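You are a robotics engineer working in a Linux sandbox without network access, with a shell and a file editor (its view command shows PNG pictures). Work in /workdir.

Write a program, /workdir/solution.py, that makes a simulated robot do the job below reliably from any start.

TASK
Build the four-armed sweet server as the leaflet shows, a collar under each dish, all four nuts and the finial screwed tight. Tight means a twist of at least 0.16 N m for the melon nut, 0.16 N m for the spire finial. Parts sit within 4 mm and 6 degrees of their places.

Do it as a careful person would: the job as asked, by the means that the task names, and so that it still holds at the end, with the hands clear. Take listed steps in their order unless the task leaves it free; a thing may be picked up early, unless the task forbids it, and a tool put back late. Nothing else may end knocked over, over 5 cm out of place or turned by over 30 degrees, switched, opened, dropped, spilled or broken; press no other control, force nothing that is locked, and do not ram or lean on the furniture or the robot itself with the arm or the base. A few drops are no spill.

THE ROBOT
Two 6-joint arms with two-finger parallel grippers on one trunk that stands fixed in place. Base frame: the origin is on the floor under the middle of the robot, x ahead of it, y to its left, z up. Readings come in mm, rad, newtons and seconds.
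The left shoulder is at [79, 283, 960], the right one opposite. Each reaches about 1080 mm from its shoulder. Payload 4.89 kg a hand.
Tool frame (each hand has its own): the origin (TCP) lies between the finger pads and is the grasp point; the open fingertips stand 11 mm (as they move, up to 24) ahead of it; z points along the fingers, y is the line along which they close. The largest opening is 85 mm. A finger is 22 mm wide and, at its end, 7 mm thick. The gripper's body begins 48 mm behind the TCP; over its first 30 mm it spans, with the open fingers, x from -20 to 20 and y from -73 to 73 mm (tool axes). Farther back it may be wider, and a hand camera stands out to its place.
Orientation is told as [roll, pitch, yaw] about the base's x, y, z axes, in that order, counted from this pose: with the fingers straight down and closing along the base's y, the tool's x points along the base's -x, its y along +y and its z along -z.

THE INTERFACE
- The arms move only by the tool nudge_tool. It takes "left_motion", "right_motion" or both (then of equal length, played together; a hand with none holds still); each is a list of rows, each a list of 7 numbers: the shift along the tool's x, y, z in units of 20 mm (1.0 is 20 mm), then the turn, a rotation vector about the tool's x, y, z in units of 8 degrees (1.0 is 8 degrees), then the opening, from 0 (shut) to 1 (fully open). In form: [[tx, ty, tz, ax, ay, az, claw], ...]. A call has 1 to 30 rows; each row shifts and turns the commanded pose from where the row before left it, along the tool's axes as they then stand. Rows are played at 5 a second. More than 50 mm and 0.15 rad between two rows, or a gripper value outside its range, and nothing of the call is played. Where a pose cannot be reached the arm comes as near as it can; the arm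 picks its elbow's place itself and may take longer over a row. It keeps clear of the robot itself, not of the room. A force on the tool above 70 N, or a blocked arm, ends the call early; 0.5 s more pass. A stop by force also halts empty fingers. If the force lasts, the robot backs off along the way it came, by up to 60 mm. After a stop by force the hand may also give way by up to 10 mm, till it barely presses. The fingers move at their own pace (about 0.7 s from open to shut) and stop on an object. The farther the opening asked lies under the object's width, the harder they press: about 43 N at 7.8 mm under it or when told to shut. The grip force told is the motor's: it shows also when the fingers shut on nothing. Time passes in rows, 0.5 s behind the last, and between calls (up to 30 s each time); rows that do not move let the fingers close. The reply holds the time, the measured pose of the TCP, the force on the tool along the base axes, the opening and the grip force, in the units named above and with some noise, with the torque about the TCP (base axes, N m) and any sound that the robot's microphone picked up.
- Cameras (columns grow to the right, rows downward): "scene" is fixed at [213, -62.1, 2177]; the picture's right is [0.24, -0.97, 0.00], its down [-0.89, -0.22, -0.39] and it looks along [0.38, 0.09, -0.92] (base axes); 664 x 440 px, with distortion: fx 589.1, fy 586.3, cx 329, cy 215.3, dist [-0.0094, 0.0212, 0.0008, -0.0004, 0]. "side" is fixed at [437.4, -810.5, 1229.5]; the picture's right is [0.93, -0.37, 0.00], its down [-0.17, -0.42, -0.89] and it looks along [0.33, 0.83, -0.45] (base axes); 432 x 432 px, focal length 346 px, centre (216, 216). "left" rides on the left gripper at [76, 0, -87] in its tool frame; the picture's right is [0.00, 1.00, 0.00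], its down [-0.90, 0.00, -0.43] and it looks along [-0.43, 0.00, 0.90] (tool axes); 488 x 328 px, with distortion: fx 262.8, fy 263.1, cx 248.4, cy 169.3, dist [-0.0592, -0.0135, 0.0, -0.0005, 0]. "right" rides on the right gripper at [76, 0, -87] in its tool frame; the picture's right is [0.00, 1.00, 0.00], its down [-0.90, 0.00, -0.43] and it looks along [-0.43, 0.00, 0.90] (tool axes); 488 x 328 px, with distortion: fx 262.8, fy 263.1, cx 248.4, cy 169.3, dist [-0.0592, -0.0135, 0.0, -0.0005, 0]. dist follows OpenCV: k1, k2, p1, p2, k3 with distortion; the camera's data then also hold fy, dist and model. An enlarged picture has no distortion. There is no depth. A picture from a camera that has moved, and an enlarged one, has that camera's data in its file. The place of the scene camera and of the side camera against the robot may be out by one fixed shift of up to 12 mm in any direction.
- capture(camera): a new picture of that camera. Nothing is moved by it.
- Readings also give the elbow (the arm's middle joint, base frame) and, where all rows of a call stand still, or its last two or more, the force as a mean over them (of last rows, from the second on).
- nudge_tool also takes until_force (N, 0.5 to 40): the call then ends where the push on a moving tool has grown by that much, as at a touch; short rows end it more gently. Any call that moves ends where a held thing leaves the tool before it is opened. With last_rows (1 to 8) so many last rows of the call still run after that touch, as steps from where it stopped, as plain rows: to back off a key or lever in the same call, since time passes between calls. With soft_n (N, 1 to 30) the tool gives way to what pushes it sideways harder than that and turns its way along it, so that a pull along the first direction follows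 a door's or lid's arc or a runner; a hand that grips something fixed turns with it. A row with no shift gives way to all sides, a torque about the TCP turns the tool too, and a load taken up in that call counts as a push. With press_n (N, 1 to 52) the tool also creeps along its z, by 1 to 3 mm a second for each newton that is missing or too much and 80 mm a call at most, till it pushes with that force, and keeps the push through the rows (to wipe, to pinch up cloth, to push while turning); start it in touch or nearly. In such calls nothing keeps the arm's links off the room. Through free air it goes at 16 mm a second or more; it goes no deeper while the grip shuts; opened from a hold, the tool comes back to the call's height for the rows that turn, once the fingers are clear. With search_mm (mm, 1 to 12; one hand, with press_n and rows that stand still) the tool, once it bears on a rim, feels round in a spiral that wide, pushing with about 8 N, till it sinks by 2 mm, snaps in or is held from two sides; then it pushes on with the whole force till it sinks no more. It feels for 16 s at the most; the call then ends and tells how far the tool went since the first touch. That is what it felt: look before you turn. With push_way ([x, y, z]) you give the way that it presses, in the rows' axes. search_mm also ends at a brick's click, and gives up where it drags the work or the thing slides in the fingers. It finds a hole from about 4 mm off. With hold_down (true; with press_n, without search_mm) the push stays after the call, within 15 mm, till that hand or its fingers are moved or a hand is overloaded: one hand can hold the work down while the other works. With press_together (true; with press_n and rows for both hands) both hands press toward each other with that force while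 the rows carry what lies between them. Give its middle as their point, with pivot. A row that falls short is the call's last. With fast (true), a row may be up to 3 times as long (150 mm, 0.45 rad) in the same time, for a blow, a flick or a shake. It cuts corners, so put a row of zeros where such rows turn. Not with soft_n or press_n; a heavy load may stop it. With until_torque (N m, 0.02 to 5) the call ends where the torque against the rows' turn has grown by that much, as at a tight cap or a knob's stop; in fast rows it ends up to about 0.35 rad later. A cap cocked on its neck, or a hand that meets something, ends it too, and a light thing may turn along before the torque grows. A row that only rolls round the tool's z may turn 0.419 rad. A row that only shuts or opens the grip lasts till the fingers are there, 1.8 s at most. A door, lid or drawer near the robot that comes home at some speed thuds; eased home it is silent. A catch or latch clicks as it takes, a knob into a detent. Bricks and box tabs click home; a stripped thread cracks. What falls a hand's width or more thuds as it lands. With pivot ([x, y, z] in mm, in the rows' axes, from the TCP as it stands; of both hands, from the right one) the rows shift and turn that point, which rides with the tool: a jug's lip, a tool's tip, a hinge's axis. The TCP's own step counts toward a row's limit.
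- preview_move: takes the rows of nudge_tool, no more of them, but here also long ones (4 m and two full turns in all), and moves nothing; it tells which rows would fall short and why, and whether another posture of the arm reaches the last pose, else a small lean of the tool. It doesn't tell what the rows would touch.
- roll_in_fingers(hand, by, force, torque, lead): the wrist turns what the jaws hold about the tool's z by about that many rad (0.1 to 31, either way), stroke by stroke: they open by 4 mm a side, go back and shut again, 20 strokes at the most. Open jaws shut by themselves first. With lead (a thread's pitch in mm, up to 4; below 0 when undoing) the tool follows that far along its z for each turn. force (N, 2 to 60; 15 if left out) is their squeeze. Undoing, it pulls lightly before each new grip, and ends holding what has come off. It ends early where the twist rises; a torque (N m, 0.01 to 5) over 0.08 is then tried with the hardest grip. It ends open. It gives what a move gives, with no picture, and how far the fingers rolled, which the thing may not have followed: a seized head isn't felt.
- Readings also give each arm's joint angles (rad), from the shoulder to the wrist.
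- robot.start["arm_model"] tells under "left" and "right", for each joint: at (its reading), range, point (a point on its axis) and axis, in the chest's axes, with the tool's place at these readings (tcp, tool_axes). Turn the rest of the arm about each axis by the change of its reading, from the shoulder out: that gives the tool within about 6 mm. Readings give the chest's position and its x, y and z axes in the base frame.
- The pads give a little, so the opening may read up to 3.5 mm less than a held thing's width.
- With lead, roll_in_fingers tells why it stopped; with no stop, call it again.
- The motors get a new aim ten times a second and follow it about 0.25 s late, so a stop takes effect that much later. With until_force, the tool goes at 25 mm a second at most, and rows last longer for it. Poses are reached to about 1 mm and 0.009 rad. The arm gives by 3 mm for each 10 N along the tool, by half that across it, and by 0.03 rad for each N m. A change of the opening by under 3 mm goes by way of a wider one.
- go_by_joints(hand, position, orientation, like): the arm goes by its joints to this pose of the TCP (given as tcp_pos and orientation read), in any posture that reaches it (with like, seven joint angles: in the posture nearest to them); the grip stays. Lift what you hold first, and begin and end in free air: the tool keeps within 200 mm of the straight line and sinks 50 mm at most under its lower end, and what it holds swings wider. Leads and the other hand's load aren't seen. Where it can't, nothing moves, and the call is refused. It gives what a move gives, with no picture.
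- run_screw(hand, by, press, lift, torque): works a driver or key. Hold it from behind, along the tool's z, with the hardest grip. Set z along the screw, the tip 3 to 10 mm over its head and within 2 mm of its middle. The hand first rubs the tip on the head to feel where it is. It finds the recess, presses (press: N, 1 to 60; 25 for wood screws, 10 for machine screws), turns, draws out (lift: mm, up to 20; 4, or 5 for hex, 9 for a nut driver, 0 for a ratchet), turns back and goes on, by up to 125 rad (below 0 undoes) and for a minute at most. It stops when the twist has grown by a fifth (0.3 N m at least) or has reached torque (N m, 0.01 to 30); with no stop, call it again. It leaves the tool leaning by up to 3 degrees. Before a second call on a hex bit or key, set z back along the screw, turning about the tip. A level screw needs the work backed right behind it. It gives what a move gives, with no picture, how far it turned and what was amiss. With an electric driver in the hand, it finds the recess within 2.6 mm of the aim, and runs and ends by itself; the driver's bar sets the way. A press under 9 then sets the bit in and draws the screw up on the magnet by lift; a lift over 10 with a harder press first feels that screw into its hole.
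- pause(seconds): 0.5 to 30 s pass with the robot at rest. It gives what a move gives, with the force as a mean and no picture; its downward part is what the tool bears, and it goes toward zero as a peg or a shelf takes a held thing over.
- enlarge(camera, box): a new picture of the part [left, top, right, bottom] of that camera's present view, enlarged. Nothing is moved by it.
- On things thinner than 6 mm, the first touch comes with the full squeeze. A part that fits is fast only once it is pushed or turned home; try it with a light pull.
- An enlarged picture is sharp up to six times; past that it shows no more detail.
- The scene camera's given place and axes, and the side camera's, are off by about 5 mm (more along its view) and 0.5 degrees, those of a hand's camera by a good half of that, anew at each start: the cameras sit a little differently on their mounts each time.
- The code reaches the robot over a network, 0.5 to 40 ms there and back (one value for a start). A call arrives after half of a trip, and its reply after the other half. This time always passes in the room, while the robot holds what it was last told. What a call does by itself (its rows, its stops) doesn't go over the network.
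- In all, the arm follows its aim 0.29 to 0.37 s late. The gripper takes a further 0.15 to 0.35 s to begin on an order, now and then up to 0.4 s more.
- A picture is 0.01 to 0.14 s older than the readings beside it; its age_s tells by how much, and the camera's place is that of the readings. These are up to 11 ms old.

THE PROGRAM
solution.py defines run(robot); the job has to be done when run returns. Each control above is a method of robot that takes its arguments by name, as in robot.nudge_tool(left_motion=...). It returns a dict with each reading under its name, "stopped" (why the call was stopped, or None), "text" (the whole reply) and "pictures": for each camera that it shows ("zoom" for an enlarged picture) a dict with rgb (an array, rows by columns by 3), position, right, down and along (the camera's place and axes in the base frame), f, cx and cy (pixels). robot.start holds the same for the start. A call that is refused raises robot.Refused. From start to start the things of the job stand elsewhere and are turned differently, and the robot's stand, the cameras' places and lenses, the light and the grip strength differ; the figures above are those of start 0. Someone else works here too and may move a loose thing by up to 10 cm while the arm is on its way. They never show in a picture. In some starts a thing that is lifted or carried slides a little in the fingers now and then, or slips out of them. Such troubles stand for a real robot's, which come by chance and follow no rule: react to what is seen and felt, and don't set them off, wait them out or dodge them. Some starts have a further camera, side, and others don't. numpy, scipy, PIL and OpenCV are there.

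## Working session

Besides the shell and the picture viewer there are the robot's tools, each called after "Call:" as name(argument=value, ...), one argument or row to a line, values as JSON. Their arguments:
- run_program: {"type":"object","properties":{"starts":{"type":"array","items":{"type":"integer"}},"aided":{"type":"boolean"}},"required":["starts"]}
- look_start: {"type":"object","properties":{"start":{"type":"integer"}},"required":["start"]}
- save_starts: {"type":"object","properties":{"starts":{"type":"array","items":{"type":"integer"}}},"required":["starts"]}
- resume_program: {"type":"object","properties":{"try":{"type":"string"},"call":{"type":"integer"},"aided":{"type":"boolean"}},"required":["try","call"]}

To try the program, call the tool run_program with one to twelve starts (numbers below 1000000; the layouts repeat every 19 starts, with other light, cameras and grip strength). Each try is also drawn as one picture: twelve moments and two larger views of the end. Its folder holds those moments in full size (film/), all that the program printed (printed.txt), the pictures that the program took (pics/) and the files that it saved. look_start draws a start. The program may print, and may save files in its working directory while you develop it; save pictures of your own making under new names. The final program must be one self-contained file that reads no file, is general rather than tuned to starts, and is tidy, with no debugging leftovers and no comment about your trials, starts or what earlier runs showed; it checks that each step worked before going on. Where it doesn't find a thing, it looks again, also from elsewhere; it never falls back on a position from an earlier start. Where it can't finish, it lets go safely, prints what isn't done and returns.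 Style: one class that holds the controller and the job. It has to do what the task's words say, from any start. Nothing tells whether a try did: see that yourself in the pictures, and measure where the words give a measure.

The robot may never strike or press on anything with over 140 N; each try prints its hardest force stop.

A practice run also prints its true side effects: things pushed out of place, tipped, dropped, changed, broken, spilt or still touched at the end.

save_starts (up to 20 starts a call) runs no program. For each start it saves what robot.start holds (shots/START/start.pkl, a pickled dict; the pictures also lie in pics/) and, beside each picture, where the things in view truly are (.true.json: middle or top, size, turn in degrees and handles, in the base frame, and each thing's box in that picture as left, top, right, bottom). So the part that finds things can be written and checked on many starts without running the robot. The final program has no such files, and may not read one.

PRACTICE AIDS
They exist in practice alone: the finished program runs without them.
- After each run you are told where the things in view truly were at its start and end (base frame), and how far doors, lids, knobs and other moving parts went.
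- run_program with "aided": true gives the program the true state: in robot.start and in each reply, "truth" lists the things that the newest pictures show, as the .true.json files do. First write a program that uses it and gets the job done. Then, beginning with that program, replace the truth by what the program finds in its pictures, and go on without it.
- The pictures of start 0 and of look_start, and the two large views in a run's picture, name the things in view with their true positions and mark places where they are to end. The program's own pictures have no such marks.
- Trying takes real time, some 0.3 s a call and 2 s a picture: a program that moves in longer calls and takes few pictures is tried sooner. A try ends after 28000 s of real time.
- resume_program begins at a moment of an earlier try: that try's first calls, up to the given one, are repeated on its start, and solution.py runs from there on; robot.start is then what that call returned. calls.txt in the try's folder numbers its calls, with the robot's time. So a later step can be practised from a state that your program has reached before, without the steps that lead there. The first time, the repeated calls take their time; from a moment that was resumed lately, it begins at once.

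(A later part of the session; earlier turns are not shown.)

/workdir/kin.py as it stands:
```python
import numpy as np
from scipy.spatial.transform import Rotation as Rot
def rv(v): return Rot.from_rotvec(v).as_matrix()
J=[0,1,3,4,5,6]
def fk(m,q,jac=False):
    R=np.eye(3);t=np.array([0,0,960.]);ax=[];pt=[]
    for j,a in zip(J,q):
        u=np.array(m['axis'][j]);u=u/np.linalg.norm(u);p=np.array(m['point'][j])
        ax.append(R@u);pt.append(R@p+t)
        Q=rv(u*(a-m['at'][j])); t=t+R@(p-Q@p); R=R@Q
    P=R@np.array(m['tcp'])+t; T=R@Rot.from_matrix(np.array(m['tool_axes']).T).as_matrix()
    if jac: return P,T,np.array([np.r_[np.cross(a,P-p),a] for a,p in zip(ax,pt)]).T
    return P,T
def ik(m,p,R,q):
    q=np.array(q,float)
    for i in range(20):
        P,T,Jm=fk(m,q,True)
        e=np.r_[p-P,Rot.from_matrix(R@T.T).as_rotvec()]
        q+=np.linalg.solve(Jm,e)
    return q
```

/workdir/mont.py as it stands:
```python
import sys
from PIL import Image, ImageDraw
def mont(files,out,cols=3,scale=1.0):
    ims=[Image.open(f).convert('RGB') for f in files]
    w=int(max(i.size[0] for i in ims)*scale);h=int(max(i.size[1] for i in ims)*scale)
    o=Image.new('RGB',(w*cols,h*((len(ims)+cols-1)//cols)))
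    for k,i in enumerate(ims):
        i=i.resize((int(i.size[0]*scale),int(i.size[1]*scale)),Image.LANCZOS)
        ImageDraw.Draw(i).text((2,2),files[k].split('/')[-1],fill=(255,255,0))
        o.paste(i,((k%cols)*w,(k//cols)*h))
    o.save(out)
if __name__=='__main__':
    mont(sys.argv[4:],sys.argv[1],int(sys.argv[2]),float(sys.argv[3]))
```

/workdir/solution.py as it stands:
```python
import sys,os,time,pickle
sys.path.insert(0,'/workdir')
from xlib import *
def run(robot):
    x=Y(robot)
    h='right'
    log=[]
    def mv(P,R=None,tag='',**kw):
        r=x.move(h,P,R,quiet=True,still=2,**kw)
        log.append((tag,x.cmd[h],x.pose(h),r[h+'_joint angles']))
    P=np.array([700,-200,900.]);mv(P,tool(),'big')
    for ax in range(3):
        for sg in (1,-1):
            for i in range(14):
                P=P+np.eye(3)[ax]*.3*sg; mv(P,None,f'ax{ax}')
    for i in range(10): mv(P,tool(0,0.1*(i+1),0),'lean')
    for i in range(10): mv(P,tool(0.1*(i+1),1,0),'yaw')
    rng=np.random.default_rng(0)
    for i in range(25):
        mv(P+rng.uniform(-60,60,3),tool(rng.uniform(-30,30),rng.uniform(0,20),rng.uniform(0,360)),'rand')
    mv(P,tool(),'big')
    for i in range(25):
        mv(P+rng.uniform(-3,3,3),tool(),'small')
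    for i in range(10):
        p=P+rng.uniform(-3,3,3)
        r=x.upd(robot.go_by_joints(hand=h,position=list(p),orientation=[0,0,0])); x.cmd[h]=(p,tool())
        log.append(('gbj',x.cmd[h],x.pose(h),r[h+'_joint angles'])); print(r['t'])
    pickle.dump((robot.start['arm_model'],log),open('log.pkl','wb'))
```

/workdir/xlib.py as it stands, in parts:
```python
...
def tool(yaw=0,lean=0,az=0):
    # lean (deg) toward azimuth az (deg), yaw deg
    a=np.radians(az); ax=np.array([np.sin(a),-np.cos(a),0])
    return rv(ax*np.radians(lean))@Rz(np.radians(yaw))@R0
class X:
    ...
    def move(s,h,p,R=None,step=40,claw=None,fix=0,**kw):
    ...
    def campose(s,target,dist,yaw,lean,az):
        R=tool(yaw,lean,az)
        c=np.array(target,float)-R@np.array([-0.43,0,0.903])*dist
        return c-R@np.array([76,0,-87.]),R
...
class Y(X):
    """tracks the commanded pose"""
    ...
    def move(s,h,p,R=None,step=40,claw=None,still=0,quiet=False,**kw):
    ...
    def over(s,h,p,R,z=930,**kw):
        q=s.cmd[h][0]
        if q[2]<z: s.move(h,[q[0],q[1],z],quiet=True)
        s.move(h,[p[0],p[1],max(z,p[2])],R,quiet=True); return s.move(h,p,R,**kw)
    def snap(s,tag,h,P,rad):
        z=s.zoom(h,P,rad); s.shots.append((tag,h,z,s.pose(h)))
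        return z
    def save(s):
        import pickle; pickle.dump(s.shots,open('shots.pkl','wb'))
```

```bash
cd /workdir; python3 - <<'EOF'
import pickle,glob,numpy as np
from kin import *
np.set_printoptions(precision=2,suppress=True,linewidth=200)
m,log=pickle.load(open(sorted(glob.glob('runs/*/log.pkl'))[-1],'rb'))
m=m['right']
last=None
for tag,(p,R),(P,T),q in log:
    q=np.array(q)[J]
    qd=np.round(np.degrees(q)*10)
    qc=ik(m,p,R,q)
    f=fk(m,np.radians(qd/10))[0]
    ch= last is None or (qd!=last).any()
    if ch or tag in('rand',): print(tag,'cmd',p-[700,-200,900],'err',P-p,'fk',np.round(f-P,1),'q-qc(.1deg)',np.round(qd-np.degrees(qc)*10,1), 'frac',np.abs(np.degrees(q)*10-qd).max().round(1))
    last=qd
EOF
```

```text
big cmd [0. 0. 0.] err [-0.6  1.2  0.3] fk [-0.2 -0.3  0. ] q-qc(.1deg) [ 0.5 -0.9  0.9  0.  -0.9  1.5] frac 0.2
ax0 cmd [0.3 0.  0. ] err [-1.   1.3  0.5] fk [-0.5  0.7 -0.2] q-qc(.1deg) [ 1.6 -1.2  1.4  0.2 -0.9  1.5] frac 0.2
ax0 cmd [0.6 0.  0. ] err [0.1 0.6 0.5] fk [-0.1  0.5  0.2] q-qc(.1deg) [ 0.6 -0.6  0.   0.5 -0.9  0.6] frac 0.2
ax0 cmd [1.5 0.  0. ] err [-0.2  0.9  0.4] fk [0.2 0.3 0.6] q-qc(.1deg) [ 0.7 -0.6 -0.3  0.1 -0.9  1.7] frac 0.3
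ax0 cmd [1.8 0.  0. ] err [0.  0.  0.7] fk [0.1 0.1 0.3] q-qc(.1deg) [-0.3 -1.   0.3  0.3 -0.9  0.7] frac 0.3
ax0 cmd [2.1 0.  0. ] err [0.7 0.3 0.4] fk [-0.1 -0.1 -0.4] q-qc(.1deg) [-0.2  0.7 -1.2 -0.5 -0.9  0.7] frac 0.2
ax0 cmd [2.7 0.  0. ] err [ 0.6 -0.8  0.5] fk [-0.1 -0.1  0.7] q-qc(.1deg) [-1.2 -1.  -0.  -0.  -0.9 -0.2] frac 0.2
ax0 cmd [3. 0. 0.] err [ 1.  -0.5  0.6] fk [ 0.1 -0.3 -0.3] q-qc(.1deg) [-1.1  0.7 -1.5 -0.8 -0.9 -0.2] frac 0.3
ax0 cmd [3.3 0.  0. ] err [ 0.7 -0.4 -0.3] fk [ 0.2 -0.4  0.1] q-qc(.1deg) [-1.1  0.3  0.1  1.4 -0.9 -0.1] frac 0.3
ax0 cmd [4.2 0.  0. ] err [ 0.8 -0.1 -0.3] fk [-0.4  0.6 -0.8] q-qc(.1deg) [ 0.   1.3 -0.2  1.1 -0.9 -0. ] frac 0.2
ax0 cmd [3.9 0.  0. ] err [ 0.1 -0.5 -0.3] fk [ 0.2 -0.3  0.1] q-qc(.1deg) [-1.  -0.4  1.2  1.9 -0.9 -0.1] frac 0.3
ax0 cmd [3.3 0.  0. ] err [ 0.5  0.4 -0.5] fk [ 0.3 -0.   0.9] q-qc(.1deg) [-0.1  0.3 -0.9  0.4 -0.9  0.9] frac 0.2
ax0 cmd [3. 0. 0.] err [-0.1  0.3  0.6] fk [-0.2 -0.1 -0.6] q-qc(.1deg) [-0.1 -0.3  0.5  0.2 -0.9  0.8] frac 0.2
ax0 cmd [1.8 0.  0. ] err [0.  0.1 0.7] fk [0.1 0.  0.3] q-qc(.1deg) [-0.3 -1.   0.3  0.3 -0.9  0.7] frac 0.3
ax0 cmd [1.5 0.  0. ] err [ 0.6 -0.5 -0.1] fk [ 0.5 -0.5  0.1] q-qc(.1deg) [-1.3  0.4 -0.3  1.1 -0.9 -0.3] frac 0.2
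ax0 cmd [0.6 0.  0. ] err [ 0.5 -0.7 -0.1] fk [ 0.1 -0.4 -0.3] q-qc(.1deg) [-1.4  0.4  0.   0.5 -0.9 -0.4] frac 0.3
ax0 cmd [0.3 0.  0. ] err [ 0.7 -0.9  0.8] fk [-0.1 -0.3 -0.2] q-qc(.1deg) [-1.4 -0.2 -0.6 -0.8 -0.9 -0.5] frac 0.1
ax1 cmd [0.  0.3 0. ] err [ 1.1 -0.3  0.7] fk [-0.6 -0.1 -0.1] q-qc(.1deg) [-0.7 -0.  -0.9 -0.9 -0.9  0.2] frac 0.2
ax1 cmd [0.  0.9 0. ] err [-0.3 -0.   0. ] fk [-0.2  0.1 -0.6] q-qc(.1deg) [-0.2 -0.2  1.5  1.2 -0.9  0.7] frac 0.3
ax1 cmd [0.  1.2 0. ] err [-0.1 -1.4  0.9] fk [0.4 0.1 0.2] q-qc(.1deg) [-1.5 -1.4  0.7  0.3 -0.9 -0.5] frac 0.2
ax1 cmd [0.  1.5 0. ] err [ 0.7 -0.3  0.1] fk [-0.2 -0.1 -0.5] q-qc(.1deg) [-0.7  0.5 -0.1  0.4 -0.9  0.2] frac 0.3
ax1 cmd [0.  2.1 0. ] err [ 0.4 -1.1  0.9] fk [0.5 0.1 0.4] q-qc(.1deg) [-1.3 -0.7 -0.8 -0.5 -0.9 -0.3] frac 0.3
ax1 cmd [0.  2.4 0. ] err [ 0.5 -0.2  0.9] fk [-0.   0.1  0.4] q-qc(.1deg) [-0.5 -0.8 -0.6 -0.4 -0.9  0.4] frac 0.3
ax1 cmd [0. 3. 0.] err [1.1 0.2 0.9] fk [-0.2  0.3 -0.5] q-qc(.1deg) [-0.   0.9 -2.2 -1.2 -0.9  0.9] frac 0.2
ax1 cmd [0.  3.3 0. ] err [ 0.2 -0.   0.9] fk [-0.1  0.1  0.4] q-qc(.1deg) [-0.3 -1.2  0.  -0.2 -0.9  0.7] frac 0.3
ax1 cmd [0.  3.6 0. ] err [ 0.2 -0.5 -0.1] fk [0.2 0.3 0.5] q-qc(.1deg) [-0.5 -0.3  0.2  0.9 -0.9  0.4] frac 0.3
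ax1 cmd [0.  4.2 0. ] err [-0.1 -0.2  0.9] fk [-0.3  0.5 -0.7] q-qc(.1deg) [-0.1 -0.6  0.6  0.1 -0.9 -0.1] frac 0.3
ax1 cmd [0.  3.9 0. ] err [-1.  -0.1 -0.1] fk [0.1 0.6 0.2] q-qc(.1deg) [ 0.2 -1.4  2.4  2.  -0.9  0.2] frac 0.3
ax1 cmd [0.  3.6 0. ] err [ 0.3 -0.4 -0.2] fk [0.1 0.2 0.6] q-qc(.1deg) [-0.5 -0.3  0.2  0.9 -0.9  0.4] frac 0.3
ax1 cmd [0.  3.3 0. ] err [ 0.4 -1.3 -0.2] fk [-0.3  0.2 -0.2] q-qc(.1deg) [-1.3 -0.2  1.   0.8 -0.9 -0.3] frac 0.3
ax1 cmd [0. 3. 0.] err [ 0.4 -0.8  1.2] fk [0.1 0.1 0.1] q-qc(.1deg) [-1.  -1.1 -0.2 -0.2 -0.9 -0.1] frac 0.3
ax1 cmd [0.  2.7 0. ] err [ 1.5 -0.4 -0.1] fk [-0.5  0.  -0.1] q-qc(.1deg) [-0.8  1.  -1.4 -0.3 -0.9  0.2] frac 0.2
ax1 cmd [0.  1.8 0. ] err [ 0.8 -0.5 -0.1] fk [-0.3 -0.2 -0.3] q-qc(.1deg) [-1.   0.4  0.1  0.5 -0.9 -0. ] frac 0.3
ax1 cmd [0.  0.6 0. ] err [-0.2 -0.7 -0.1] fk [ 0.1 -0.1 -0.5] q-qc(.1deg) [-1.  -0.1  1.3  1.2 -0.9 -0. ] frac 0.3
ax2 cmd [0.  0.  0.6] err [ 0.  -0.9 -0.8] fk [ 0.4 -0.4  0.7] q-qc(.1deg) [-1.5 -0.5  1.3  1.8 -0.9 -0.5] frac 0.3
ax2 cmd [0.  0.  1.2] err [ 0.   0.  -1.3] fk [-0.1 -0.2 -0.5] q-qc(.1deg) [-0.5  0.9  1.6  2.5 -0.9  0.5] frac 0.3
ax2 cmd [0.  0.  1.5] err [ 0.   0.  -0.8] fk [ 0.3 -0.1  0.4] q-qc(.1deg) [-0.5  0.1  0.8  1.9 -0.9  0.5] frac 0.2
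ax2 cmd [0.  0.  1.8] err [0.9 0.3 0.1] fk [-0.1 -0.3 -0.7] q-qc(.1deg) [-0.5  1.2 -1.   0.3 -0.9  0.5] frac 0.3
ax2 cmd [0.  0.  2.1] err [ 1.  -0.6 -0.2] fk [-0.1  0.6  0.4] q-qc(.1deg) [-0.5  0.4 -0.8  0.7 -0.9 -0.5] frac 0.3
ax2 cmd [0.  0.  2.4] err [ 0.1 -0.8 -0.4] fk [-0.1  0.7  0.1] q-qc(.1deg) [-0.5 -0.4  1.4  2.  -0.9 -0.5] frac 0.2
ax2 cmd [0.  0.  2.7] err [ 0.3 -0.6  0.3] fk [-0.4  0.4 -0.5] q-qc(.1deg) [-0.5 -0.2  0.6  0.4 -0.9 -0.5] frac 0.3
ax2 cmd [0.  0.  3.3] err [ 0.  -0.9  0.5] fk [-0.4  0.7 -0.3] q-qc(.1deg) [-0.5 -0.8  1.   0.2 -0.9 -0.5] frac 0.2
ax2 cmd [0.  0.  3.6] err [0.7 0.4 0.4] fk [0.2 0.7 0.5] q-qc(.1deg) [ 0.5  0.4 -1.8 -0.4 -0.9  0.5] frac 0.2
ax2 cmd [0.  0.  3.6] err [ 0.7  0.5 -0.8] fk [0.2 0.6 0.1] q-qc(.1deg) [ 0.5  1.4 -0.8  1.6 -0.9  0.5] frac 0.3
ax2 cmd [0.  0.  3.3] err [ 0.7  0.5 -0.5] fk [-0.3  0.6 -0. ] q-qc(.1deg) [ 0.5  1.2 -1.   0.2 -0.9  0.5] frac 0.2
ax2 cmd [0. 0. 3.] err [ 0.1 -0.8 -1. ] fk [-0.1  0.7  0.1] q-qc(.1deg) [-0.5 -0.   1.8  2.8 -0.9 -0.5] frac 0.2
ax2 cmd [0.  0.  2.4] err [ 0.   0.3 -0.6] fk [-0.  -0.4  0.3] q-qc(.1deg) [-0.5 -0.4  1.4  2.  -0.9  0.5] frac 0.2
ax2 cmd [0.  0.  1.8] err [0.9 0.5 0. ] fk [-0.4  0.6 -0.6] q-qc(.1deg) [ 0.5  1.2 -1.   0.3 -0.9  0.5] frac 0.3
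ax2 cmd [0.  0.  1.2] err [ 0.1 -0.5  0.8] fk [-0.1  0.4  0.1] q-qc(.1deg) [-0.5 -1.1  0.6  0.5 -0.9 -0.5] frac 0.2
ax2 cmd [0.  0.  0.6] err [-0.1  0.2  1.3] fk [-0.3  0.8  0.2] q-qc(.1deg) [ 0.5 -1.5  0.3 -0.2 -0.9  0.5] frac 0.2
ax2 cmd [0.  0.  0.3] err [-0.2  0.5  0.5] fk [0.1 0.5 0.3] q-qc(.1deg) [ 0.5 -0.7  0.1  0.4 -0.9  0.5] frac 0.2
ax2 cmd [0. 0. 0.] err [0.9 0.7 0.8] fk [-0.   0.4  0.5] q-qc(.1deg) [ 0.5  0.1 -2.1 -1.  -0.9  0.5] frac 0.3
lean cmd [0. 0. 0.] err [0.4 0.7 0.4] fk [-0.4  0.3 -0. ] q-qc(.1deg) [ 0.3 -0.4  0.3  1.  -1.5  0.3] frac 0.2
lean cmd [0. 0. 0.] err [ 0.6 -0.4  0.8] fk [-0.1 -0.2 -0.4] q-qc(.1deg) [ 0.1 -0.5  0.8  2.4  1.9  1.1] frac 0.2
yaw cmd [0. 0. 0.] err [ 0.5 -0.4 -0.4] fk [ 0.3 -0.2 -0.2] q-qc(.1deg) [ 0.1  0.8 -0.1  1.9  1.7  2. ] frac 0.2
yaw cmd [0. 0. 0.] err [ 0.4 -0.3  0.6] fk [ 0.1 -0.3 -0.2] q-qc(.1deg) [ 0.1 -0.2 -0.1  0.9  1.7 -2. ] frac 0.2
yaw cmd [0. 0. 0.] err [-0.8  0.4  0.7] fk [-0.5 -0.1 -0.7] q-qc(.1deg) [ 1.1 -1.2  1.9  0.9  1.7  1. ] frac 0.2
yaw cmd [0. 0. 0.] err [-0.4 -0.6  0.8] fk [-0.1 -0.1 -0.6] q-qc(.1deg) [ 0.1 -1.2  1.9  1.9  1.7  1. ] frac 0.2
yaw cmd [0. 0. 0.] err [ 0.6 -0.3  0.7] fk [-0.1 -0.3 -0.3] q-qc(.1deg) [ 0.1 -0.2 -0.1  0.9  1.7 -2. ] frac 0.2
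yaw cmd [0. 0. 0.] err [0.3 0.6 0.5] fk [-0.2 -0.1 -0.1] q-qc(.1deg) [ 1.1 -0.2 -0.1  0.9  1.7  1. ] frac 0.2
rand cmd [ 16.44 -27.63 -55.08] err [-0.94 -0.67  0.68] fk [ 0.2  0.4 -0.2] q-qc(.1deg) [-0.5 -1.7  3.1  3.7 -1.  -0.1] frac 0.3
rand cmd [12.8  27.54  5.23] err [-0.7   0.46  0.97] fk [-0.2 -0.5 -0.6] q-qc(.1deg) [ 0.5 -1.4  2.1  1.8  1.   2.3] frac 0.2
rand cmd [ 42.89 -55.97  27.56] err [-0.39  1.87  0.84] fk [ 0.1 -0.2  0.3] q-qc(.1deg) [ 1.3 -0.6 -0.7 -0.8 -0.1 -0.3] frac 0.2
rand cmd [-24.03  -9.28 -56.6 ] err [-1.77  2.08  1.5 ] fk [-0.4 -0.1 -0.6] q-qc(.1deg) [ 2.  -2.1  2.  -0.5 -0.2  1.6] frac 0.3
rand cmd [ 13.85 -13.96  59.67] err [ 0.55 -0.44 -1.17] fk [-0.3 -0.  -0.1] q-qc(.1deg) [-0.3  0.2  1.7  2.6  0.4 -0.1] frac 0.3
rand cmd [ 22.61 -13.33 -43.79] err [-0.91  0.53  1.19] fk [-0.3 -0.2 -0.7] q-qc(.1deg) [ 0.5 -1.5  1.6 -0.2  0.3 -1.7] frac 0.2
rand cmd [-1.7  46.74 52.09] err [-0.1   1.76  0.61] fk [-0.3  0.7 -0.2] q-qc(.1deg) [ 2.7 -0.4  0.3  2.2  1.5  1.8] frac 0.3
rand cmd [ 11.32 -19.45 -13.01] err [0.08 1.05 0.71] fk [0.2 0.3 0.2] q-qc(.1deg) [ 1.3 -0.5 -0.1  1.4  0.4 -0.5] frac 0.2
rand cmd [-49.92  39.92  34.45] err [0.52 0.18 0.05] fk [0.3 0.4 0.7] q-qc(.1deg) [ 1.4  0.7 -2.1 -1.   2.6  0.2] frac 0.2
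rand cmd [-19.67 -41.97  -5.96] err [2.47 1.57 0.36] fk [ 0.5 -0.2  0.1] q-qc(.1deg) [ 0.4  3.1 -5.5 -1.9 -1.9  1.6] frac 0.2
rand cmd [-11.45 -36.18 -49.11] err [0.15 2.28 1.31] fk [ 0.3 -0.1 -0.2] q-qc(.1deg) [ 2.6 -0.1 -1.2  0.6  1.8  2.3] frac 0.2
rand cmd [-36.06  53.05 -16.19] err [1.06 0.35 0.89] fk [ 0.2 -0.4 -0.6] q-qc(.1deg) [-0.6  1.1 -3.  -3.1 -0.7 -1.4] frac 0.3
rand cmd [-7.15 54.55 -0.01] err [ 0.05 -0.65  0.91] fk [-0.5  0.2 -0.3] q-qc(.1deg) [ 0.  -0.9  0.  -1.7  0.8 -1.5] frac 0.2
rand cmd [53.87 -4.79 30.93] err [0.23 1.49 1.57] fk [ 0.1 -0.4  0.2] q-qc(.1deg) [ 1.5  0.3 -2.9 -2.7  2.3 -0.6] frac 0.2
rand cmd [-10.24  28.14  25.34] err [ 1.44  0.56 -0.54] fk [ 0.1 -0.1 -0. ] q-qc(.1deg) [ 0.2  2.7 -3.5 -1.6  0.2 -0.7] frac 0.3
rand cmd [ 51.29  56.15 -58.24] err [-0.89 -1.55  0.34] fk [ 0.5 -0.1  0.7] q-qc(.1deg) [-1.7 -2.3  2.9  2.  -1.5 -0.9] frac 0.2
rand cmd [-42.15  56.72  46.79] err [ 0.75 -1.32  0.21] fk [-0.  -0.1 -0.6] q-qc(.1deg) [-1.3  0.2  0.4  1.   0.3 -2. ] frac 0.2
rand cmd [ 36.23  50.82 -28.06] err [ 0.77  1.88 -0.14] fk [ 0.3 -0.   0.4] q-qc(.1deg) [ 0.5  1.6 -3.5 -1.9 -2.2 -0.8] frac 0.3
rand cmd [-55.14  27.84  13.72] err [0.94 0.46 1.98] fk [-0.2 -0.2 -0. ] q-qc(.1deg) [-0.2 -0.8 -2.5 -3.5 -0.8  0.5] frac 0.3
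rand cmd [30.95  1.53 51.49] err [ 1.25 -0.43 -2.09] fk [-0.5 -0.2 -0.4] q-qc(.1deg) [ 0.1  2.6 -0.4  1.2  1.8  0.3] frac 0.3
rand cmd [-18.68  -8.36  55.93] err [ 0.28 -0.44  0.17] fk [0.2 0.2 0.2] q-qc(.1deg) [-0.9  0.2 -0.9 -0.9 -1.7  0.1] frac 0.2
rand cmd [ 46.57 -32.9  -45.05] err [-0.57  1.3  -0.85] fk [-0.2 -0.4 -0.4] q-qc(.1deg) [ 0.3  0.6  0.7  0.  -1.3 -1.5] frac 0.3
rand cmd [ 37.17   7.26 -25.39] err [ 1.63 -0.86 -0.31] fk [0.2 0.6 0.5] q-qc(.1deg) [-0.9 -0.1  0.2  3.9 -1.1 -3.2] frac 0.3
rand cmd [ 55.09 -15.67   6.31] err [ 1.01 -0.13 -1.71] fk [-0.6  0.5 -0.7] q-qc(.1deg) [ 0.4  2.4 -0.2  1.8  0.3 -1.8] frac 0.2
rand cmd [-11.22  49.2  -54.83] err [-0.58  0.6   0.13] fk [-0.1  0.3  0.4] q-qc(.1deg) [ 1.4 -1.4  2.6  4.1  1.4  1.4] frac 0.3
big cmd [0. 0. 0.] err [-0.8 -1.  -1.4] fk [ 0.1  0.3 -0.5] q-qc(.1deg) [-0.5  0.1  2.9  3.   0.1 -1.5] frac 0.1
small cmd [-2.94 -0.81 -2.53] err [ 0.44 -0.79 -1.67] fk [-0.4  0.6 -0.3] q-qc(.1deg) [-0.1  1.2  1.3  2.5  0.1 -2.1] frac 0.2
small cmd [ 0.92 -1.36  1.22] err [ 0.68 -0.34 -2.22] fk [-0.   0.2 -0.4] q-qc(.1deg) [-0.2  2.4  0.5  2.9  0.1 -1.2] frac 0.3
small cmd [ 2.66 -2.24  2.19] err [ 0.34  0.04 -2.09] fk [ 0.3 -0.3  0.5] q-qc(.1deg) [-0.3  1.3  0.8  3.1  0.1 -1.3] frac 0.2
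small cmd [-2.64 -0.72 -0.42] err [-0.46  0.32 -1.98] fk [-0.6  0.5 -0.7] q-qc(.1deg) [ 0.8  1.2  2.2  2.4  0.1 -1.2] frac 0.3
small cmd [-0.07  2.86  1.65] err [ 0.67 -0.36 -1.95] fk [-0.2  0.5 -0.5] q-qc(.1deg) [ 0.1  2.1  0.7  2.8  0.1 -2. ] frac 0.3
small cmd [-1.15 -1.38  2.18] err [ 0.55  0.68 -1.58] fk [-0.4  0.   0.1] q-qc(.1deg) [ 0.6  1.4  0.2  1.6  0.1 -0.5] frac 0.2
small cmd [ 2.29  0.06 -0.93] err [ 0.71  1.24 -0.57] fk [ 0.3 -0.3  0.2] q-qc(.1deg) [ 0.7  1.9 -2.4 -0.5  0.1 -0.3] frac 0.3
small cmd [ 2.97 -1.1  -1.9 ] err [ 0.43  0.7  -0.1 ] fk [0.  0.3 0.1] q-qc(.1deg) [ 0.8  0.9 -1.4 -0.5  0.1 -1.2] frac 0.3
small cmd [2.28 1.87 1.01] err [ 1.42  0.73 -0.71] fk [ 0.6 -0.2  0.3] q-qc(.1deg) [ 0.2  2.4 -3.   0.4  0.1 -0.8] frac 0.3
small cmd [2.75 2.55 1.49] err [ 0.85  0.05 -0.19] fk [-0.  -0.3  0.2] q-qc(.1deg) [-0.3  0.9 -1.4 -0.5  0.1 -1.4] frac 0.2
small cmd [ 2.16 -1.52 -2.15] err [ 0.54 -0.38 -0.75] fk [-0.2  0.5  0.1] q-qc(.1deg) [ 0.1  0.9 -0.4  0.5  0.1 -2. ] frac 0.3
small cmd [ 1.02  1.29 -2.  ] err [ 0.98  0.11 -0.7 ] fk [0.1 0.7 0.7] q-qc(.1deg) [ 0.5  1.2 -1.6  0.6  0.1 -1.5] frac 0.2
small cmd [-0.63  2.46  0.37] err [ 1.33 -0.36 -0.27] fk [ 0.5 -0.2  0.9] q-qc(.1deg) [-0.6  1.1 -2.5 -0.4  0.1 -1.7] frac 0.3
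small cmd [ 0.47 -1.84  0.16] err [ 0.13 -0.36 -0.06] fk [ 0.   0.5 -0.1] q-qc(.1deg) [ 0.2  0.4 -0.3  0.1  0.1 -1.9] frac 0.2
small cmd [ 0.14 -2.47  2.89] err [0.26 0.37 0.21] fk [0.2 0.4 0. ] q-qc(.1deg) [ 0.7  0.7 -1.6 -0.8  0.1 -1.4] frac 0.3
small cmd [ 0.43 -2.96  1.64] err [-0.93 -0.34 -0.54] fk [ 0.3  0.4 -0.4] q-qc(.1deg) [ 0.1 -0.2  1.8  1.7  0.1 -0.9] frac 0.2
small cmd [ 2.87  0.54 -1.08] err [-0.67 -0.34 -0.72] fk [-0.1  0.7 -0.4] q-qc(.1deg) [ 0.4 -0.1  1.9  1.9  0.1 -1.6] frac 0.3
small cmd [-1.87  1.04 -1.83] err [-0.33  0.36 -0.07] fk [0.5 0.1 0.6] q-qc(.1deg) [ 0.4 -0.3 -0.1  0.6  0.1 -0.6] frac 0.2
small cmd [0.47 0.61 2.77] err [-0.47  1.39 -0.27] fk [ 0.1 -0.2  0.3] q-qc(.1deg) [ 1.1  0.1 -0.1  0.   0.1  0. ] frac 0.2
small cmd [-2.57 -0.    1.46] err [0.67 0.7  0.74] fk [ 0.3 -0.3  0.6] q-qc(.1deg) [ 0.2 -0.  -2.  -1.   0.1 -0.8] frac 0.2
small cmd [-1.94 -0.67 -2.62] err [0.14 0.47 0.62] fk [ 0.2 -0.6 -0.1] q-qc(.1deg) [-0.1 -0.1 -0.8 -0.8  0.1 -1.1] frac 0.2
small cmd [ 1.36 -2.47 -0.63] err [ 0.94 -0.23  0.63] fk [0.4 0.1 1. ] q-qc(.1deg) [-0.2  0.1 -2.5 -1.4  0.1 -1.2] frac 0.3
small cmd [ 2.24 -0.17  2.48] err [ 0.66 -0.03  0.82] fk [-0.1 -0.  -0.1] q-qc(.1deg) [-0.1  0.1 -1.5 -1.3  0.1 -1.1] frac 0.3
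small cmd [ 1.6   2.49 -2.24] err [0.8  0.51 0.24] fk [-0.1  0.2  0.1] q-qc(.1deg) [ 0.6  0.9 -1.9 -1.   0.1 -1.5] frac 0.3
small cmd [-2.56 -2.58  2.21] err [ 0.56  0.28 -0.51] fk [ 0.1  0.3 -0.2] q-qc(.1deg) [ 0.5  1.5 -1.1  0.4  0.1 -0.6] frac 0.2
gbj cmd [ 0.8  -0.02 -2.02] err [0.1  0.42 0.62] fk [-0.1  0.3 -0. ] q-qc(.1deg) [ 0.6 -0.1 -0.9 -0.9  0.1 -0.4] frac 0.3
gbj cmd [ 1.04 -1.09  1.27] err [0.06 0.39 0.63] fk [ 0.1  0.3 -0.1] q-qc(.1deg) [ 0.6  0.1 -1.1 -0.9  0.1 -0.5] frac 0.3
gbj cmd [-0.24  0.04  1.74] err [ 0.04 -0.04  0.16] fk [ 0.1  0.6 -0.4] q-qc(.1deg) [ 0.5  0.5 -0.4  0.1  0.1 -1.6] frac 0.2
gbj cmd [-2.44  0.47 -1.82] err [-0.26  0.13  0.22] fk [ 0.8 -0.3  0.7] q-qc(.1deg) [-0.2 -0.4 -0.5  0.1  0.1 -1.2] frac 0.2
gbj cmd [ 1.85 -0.07  2.93] err [-0.05 -0.53 -0.03] fk [ 0.7  0.4 -0.3] q-qc(.1deg) [-0.2  0.8 -0.8  0.   0.1 -1.2] frac 0.3
gbj cmd [-1.9   2.78  1.81] err [ 0.1  -0.08 -0.41] fk [-0.  -0.  -0.1] q-qc(.1deg) [-0.1  0.3  0.3  0.6  0.1 -1.1] frac 0.2
gbj cmd [-0.11  1.88  0.62] err [-0.39  0.22  0.08] fk [ 0.3 -0.4 -0.1] q-qc(.1deg) [-0.1 -0.1  0.3  0.2  0.1 -1.1] frac 0.2
gbj cmd [ 0.93  2.48 -2.61] err [-0.53 -0.18  0.11] fk [ 0.3 -0.4  0.1] q-qc(.1deg) [-0.5 -0.6  0.6  0.   0.1 -1.5] frac 0.2
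gbj cmd [ 2.01 -0.71 -1.05] err [ 0.29  0.21 -0.05] fk [-0.1  0.2 -0.1] q-qc(.1deg) [ 0.4  0.4 -0.5 -0.   0.1 -1.7] frac 0.2
gbj cmd [ 2.96  1.69 -0.09] err [-0.36 -0.19 -0.01] fk [ 0.   0.6 -0.3] q-qc(.1deg) [ 0.4 -0.   0.5  0.5  0.1 -1.6] frac 0.3
```

```bash
cd /workdir
cat > vis0.py <<'EOF'
import numpy as np, cv2
from types import SimpleNamespace as NS
from scipy.spatial.transform import Rotation as Rot
from scipy.optimize import least_squares
from scipy.ndimage import map_coordinates
def rv(v): return Rot.from_rotvec(v).as_matrix()
def mkview(z,d=np.zeros(6)):
    R=Rot.from_matrix(np.array([z['right'],z['down'],z['along']])).as_matrix()
    return NS(C=np.array(z['position'])+R.T@d[:3],R=rv(d[3:]).T@R,f=z['f'],c=np.array([z['cx'],z['cy']]),rgb=z['rgb'])
def proj(v,P):
    q=(np.asarray(P,float)-v.C)@v.R.T
    return v.c+v.f*q[...,:2]/q[...,2:]
def feat(rgb):
    l=np.log(cv2.GaussianBlur(rgb.astype(np.float32),(0,0),0.9)+14)
    return np.dstack([l.mean(2),1.5*(l[...,0]-l[...,1]),1.5*(l[...,1]-l[...,2])])
def edges(F,uv,n,reach):
    s=np.arange(-reach,reach+.01,.5)
    pts=(uv[:,None]+n[:,None]*s[None,:,None]).astype(np.float32)
    pr=cv2.remap(F,pts[...,0],pts[...,1],cv2.INTER_LINEAR,borderMode=cv2.BORDER_REPLICATE)
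    g=np.linalg.norm(pr[:,2:]-pr[:,:-2],axis=2); s=s[1:-1]
    k=np.clip(g.argmax(1),1,len(s)-2);i=np.arange(len(k))
    a,b,c=g[i,k-1],g[i,k],g[i,k+1]
    return s[k]+.25*(a-c)/np.minimum(a-2*b+c,-1e-6),b
def circ(c,r,n=90):
    a=np.arange(n)*2*np.pi/n
    return np.array(c)+r*np.c_[np.cos(a),np.sin(a),0*a],np.c_[-np.sin(a),np.cos(a),0*a]
def pn(v,P,T):
    uv=proj(v,P);t=proj(v,P+.01*T)-uv;t/=np.linalg.norm(t,axis=1)[:,None]
    return uv,np.c_[t[:,1],-t[:,0]]
EOF
python3 - <<'EOF'
import pickle
from vis0 import *
np.set_printoptions(precision=3,suppress=True,linewidth=200)
S=[s for s in pickle.load(open('runs/004_start0/shots.pkl','rb')) if s[0]=='collar']
Fs=[feat(s[2]['rgb']) for s in S]
x=np.r_[np.zeros(6),725,0,750,14,3.65]
def model(x):
    a,b=circ(x[6:9],x[9]),circ(x[6:9],x[10],30)
    return np.r_[a[0],b[0]],np.r_[a[1],b[1]]
for reach in (14,8,4,3,3):
    obs=[]
    for s,F in zip(S,Fs):
        uv,n=pn(mkview(s[2],x[:6]),*model(x)); d,g=edges(F,uv,n,reach); obs.append((uv+n*d[:,None],n,g))
    def res(x): return np.concatenate([((proj(mkview(s[2],x[:6]),model(x)[0])-o[0])*o[1]).sum(1) for s,o in zip(S,obs)])
    r=least_squares(res,x,loss='cauchy',f_scale=reach/5,x_scale='jac'); x=r.x
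    print(x,np.median(np.abs(r.fun)))
for s,o in zip(S,obs):
    v=mkview(s[2],x[:6]); e=((proj(v,model(x)[0])-o[0])*o[1]).sum(1)
    A=np.c_[o[1],np.ones(len(e))][:90];k=least_squares(lambda k:A@k-e[:90],np.zeros(3),loss='cauchy',f_scale=.5).x
    print(k*np.linalg.norm(v.C-x[6:9])/v.f, Rot.from_matrix(v.R@s[3][1]).as_rotvec())
np.save('cal0.npy',x[:6])
EOF
```

```text
[  1.825  -1.033  -4.434  -0.008  -0.003   0.02  724.377   0.149 749.475  14.374   3.412] 0.9316117521308275
[  1.894  -1.135  -3.774  -0.008  -0.003   0.02  724.343   0.141 749.547  14.39    3.585] 0.8156339409943187
[  1.838  -1.193  -3.375  -0.009  -0.003   0.021 724.322   0.133 749.586  14.356   3.573] 0.7667273606099826
[  1.789  -1.198  -2.84   -0.009  -0.003   0.021 724.296   0.127 749.629  14.317   3.564] 0.7155726338277597
[  1.777  -1.158  -2.612  -0.009  -0.003   0.021 724.284   0.121 749.661  14.299   3.545] 0.6855304996109228
[ 0.048  0.09  -0.028] [ 0.358  0.355 -1.562]
[-0.081 -0.145 -0.055] [ 0.357  0.354 -1.563]
[-0.209  0.117 -0.063] [ 0.358  0.354 -1.562]
[ 0.069  0.02  -0.118] [ 0.359  0.355 -1.561]
[ 0.089  0.305 -0.003] [ 0.36   0.355 -1.562]
[ 0.029 -0.04  -0.002] [ 0.36   0.356 -1.562]
[ 0.025 -0.059 -0.03 ] [ 0.359  0.354 -1.562]
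[-0.058 -0.169  0.051] [ 0.358  0.353 -1.562]
[ 0.003 -0.036  0.018] [ 0.358  0.355 -1.563]
```

```bash
cd /workdir; python3 - <<'EOF'
import json,numpy as np,cv2
c=json.load(open('start0/pics/000_scene.json'))
R=np.array([c['right'],c['down'],c['along']])
for uv in [(311,206),(403,192),(481,192),(376,254),(352,283),(353,246)]:
    d=R.T@[(uv[0]-c['cx'])/c['f'],(uv[1]-c['cy'])/c['fy'],1];print(uv,np.round(c['position']+d*(752-c['position'][2])/d[2]))
EOF
cat > solution.py <<'EOF'
import sys,os,time
sys.path.insert(0,'/workdir')
from xlib import *
def run(robot):
    x=Y(robot)
    h='right'
    x.move('left',[500,500,1000],tool())
    C=np.array([725,0,750.])
    for yaw,lean,az,d,off in [(0,-25,0,200,(0,0)),(0,0,0,160,(60,0)),(0,0,0,160,(-60,0)),(0,20,0,300,(0,0)),(90,0,0,170,(0,-30)),(170,0,0,260,(110,0)),(170,0,0,260,(-110,0)),(170,25,-10,150,(0,20)),(90,0,0,300,(0,-100)),(-45,0,0,160,(0,20))]:
        p,R=x.campose(C,d,yaw,lean,az)
        p=p-R@(np.array([0,1,0])*off[0]+np.array([-.903,0,-.43])*off[1])
        x.over(h,p,R,z=900,still=3,quiet=True); x.snap('collar',h,C,16)
    for tag,C,rad,views in [
           ('fin',[668,-74,760],26,[(0,45,0,200),(20,20,20,200)]),('nut',[622,-5,752],18,[(0,50,0,200),(20,20,20,200)]),
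           ('collar2',[725,0,745],15,[(30,52,30,220)]),
           ('col',[793,-5,778],42,[(60,50,60,220),(60,20,60,220)]),
           ('dishS',[690,115,750],35,[(0,52,0,230),(0,15,0,220)]),('dishL',[697,-349,750],50,[(0,55,0,280)]),
           ('arm',[600,-111,765],42,[(14,58,14,230),(14,-25,14,230),(14,10,14,230)]),
           ('base',[910,14,790],52,[(70,48,70,280),(70,15,70,300)]),('rod',[910,14,870],50,[(70,55,70,230)])]:
        for yaw,lean,az,d in views:
            p,R=x.campose(C,d,yaw,lean,az)
            cz=(p+R@[76,0,-87])[2]
            if cz<800: p[2]+=800-cz
            x.over(h,p,R,z=960,still=3); x.snap(tag,h,C,rad)
    x.save()
EOF
```

```text
(311, 206) [815. 134. 752.]
(403, 192) [913. -94. 752.]
(481, 192) [ 963. -297.  752.]
(376, 254) [724. -61. 752.]
(352, 283) [634. -18. 752.]
(353, 246) [731.   1. 752.]
```

```bash
cd /workdir; sed -i "s/('fin',\[668,-74,760\],26,\[(0,45,0,200),(20,20,20,200)\]),('nut',\[622,-5,752\],18/('fin',[718,-62,760],24,[(50,48,50,200),(20,20,20,200)]),('nut',[628,-19,752],18/" solution.py; grep -n fin solution.py | cut -c1-80
```

```text
14:           ('fin',[718,-62,760],24,[(50,48,50,200),(20,20,20,200)]),('nut',[6
```

Call:
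run_program(
  starts=[0],
)

```text
start 0: the program ran to its end; ended at 134 s after 102 calls; force stops 0; side effects: none; picture: runs/006_start0/film.png
truly, at the start (base frame, mm): sweet server base middle [910.0, 14.0, 825.0], turned -93.0 degrees; scroll arm middle [1014.0, -152.0, 764.0], turned 8.0 degrees; leaf collar middle [779.0, 239.0, 745.0], turned 106.0 degrees; small sweet dish middle [690.0, 115.0, 750.0], turned 83.0 degrees; scroll arm middle [596.0, 132.0, 764.0], turned 96.0 degrees; leaf collar middle [637.0, 388.0, 745.0], turned -149.0 degrees; small sweet dish middle [805.0, 565.0, 750.0], turned -139.0 degrees; scroll arm middle [1038.0, -339.0, 764.0], turned 29.0 degrees; leaf collar middle [768.0, 364.0, 745.0], turned 22.0 degrees; small sweet dish middle [668.0, 276.0, 750.0], turned -32.0 degrees; scroll arm middle [600.0, -111.0, 764.0], turned 104.0 degrees; leaf collar middle [857.0, 250.0, 745.0], turned -41.0 degrees; small sweet dish middle [963.0, 487.0, 750.0], turned -86.0 degrees; flanged column middle [793.0, -5.0, 777.0], turned 94.0 degrees; leaf collar middle [725.0, 0.0, 745.0], turned -163.0 degrees; large sweet dish middle [697.0, -349.0, 750.0], turned 3.0 degrees
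truly, at the end (base frame, mm): sweet server base middle [910.0, 14.0, 825.0], turned -93.0 degrees; scroll arm middle [1014.0, -152.0, 764.0], turned 8.0 degrees; leaf collar middle [779.0, 239.0, 745.0], turned 106.0 degrees; small sweet dish middle [690.0, 115.0, 750.0], turned 83.0 degrees; scroll arm middle [596.0, 132.0, 764.0], turned 96.0 degrees; leaf collar middle [637.0, 388.0, 745.0], turned -149.0 degrees; small sweet dish middle [805.0, 565.0, 750.0], turned -139.0 degrees; scroll arm middle [1038.0, -339.0, 764.0], turned 29.0 degrees; leaf collar middle [768.0, 364.0, 745.0], turned 22.0 degrees; small sweet dish middle [668.0, 276.0, 750.0], turned -32.0 degrees; scroll arm middle [600.0, -111.0, 764.0], turned 104.0 degrees; leaf collar middle [857.0, 250.0, 745.0], turned -41.0 degrees; small sweet dish middle [963.0, 487.0, 750.0], turned -86.0 degrees; flanged column middle [793.0, -5.0, 777.0], turned 94.0 degrees; leaf collar middle [725.0, 0.0, 745.0], turned -163.0 degrees; large sweet dish middle [697.0, -349.0, 750.0], turned 3.0 degrees
left t 1.6 err [-0.5  0.  -0.6] [-0.003 -0.001 -0.   ] F [-0.1, -0.4, 0.3] gap 85.2 None
right t 58.1 err [ 1.  -1.6  2. ] [ 0.005 -0.002 -0.001] F [-1.0, -0.6, 0.0] gap 85.2 None
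right t 63.2 err [1.5 2.3 0.5] [ 0.007  0.    -0.003] F [-0.1, 0.0, -0.6] gap 85.2 None
right t 68.0 err [-0.4  2.2  1. ] [ 0.006 -0.001 -0.   ] F [0.1, -0.2, -0.9] gap 85.2 None
right t 73.1 err [ 1.6 -0.8 -0.7] [ 0.001  0.001 -0.007] F [0.0, -0.3, 0.3] gap 85.2 None
right t 78.2 err [ 0.2 -2.9  4.9] [ 0.004  0.001 -0.003] F [0.9, -0.2, -0.8] gap 85.2 None
right t 83.2 err [ 3.4 -1.9 -1.2] [ 0.004 -0.001 -0.004] F [-0.7, 0.0, -0.3] gap 85.2 None
right t 88.2 err [ 0.2 -1.9 -0.3] [ 0.004 -0.     0.   ] F [-0.6, -0.1, -0.7] gap 85.2 None
right t 93.8 err [ 2.4 -1.3  2.1] [ 0.006  0.002 -0.004] F [-0.5, -0.4, -0.8] gap 85.2 None
right t 98.7 err [-0.3 -2.6  1.2] [ 0.007  0.002 -0.005] F [0.1, 0.3, 0.0] gap 85.2 None
right t 105.1 err [-0.9 -0.7 -0.8] [ 0.003 -0.    -0.002] F [-0.6, -0.5, 0.3] gap 85.2 None
right t 110.3 err [-0.6 -3.   1.7] [ 0.001  0.004 -0.005] F [-0.3, -0.6, -0.7] gap 85.2 None
right t 116.3 err [ 4.   0.6 -0.4] [ 0.001  0.002 -0.   ] F [-0.6, 0.3, -0.4] gap 85.2 None
right t 120.8 err [-0.5  1.  -0.2] [0.002 0.002 0.   ] F [-0.8, 0.0, 0.9] gap 85.2 None
right t 126.2 err [ 0.7  0.2 -2.4] [ 0.007  0.003 -0.006] F [-0.3, 0.0, 0.7] gap 85.2 None
right t 130.5 err [ 1.6 -1.2 -1.4] [0.004 0.002 0.001] F [0.3, -0.8, 0.8] gap 85.2 None
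right t 134.3 err [-2.1 -1.7 -2.7] [ 0.002 -0.    -0.006] F [0.7, 0.6, 0.3] gap 85.2 None
```

```bash
cd /workdir; d=$(ls -d runs/*|tail -1); python3 mont.py pics/m.png 4 0.8 $(ls $d/pics/*zoom.png | tail -16)
```

```text
(no output)
```

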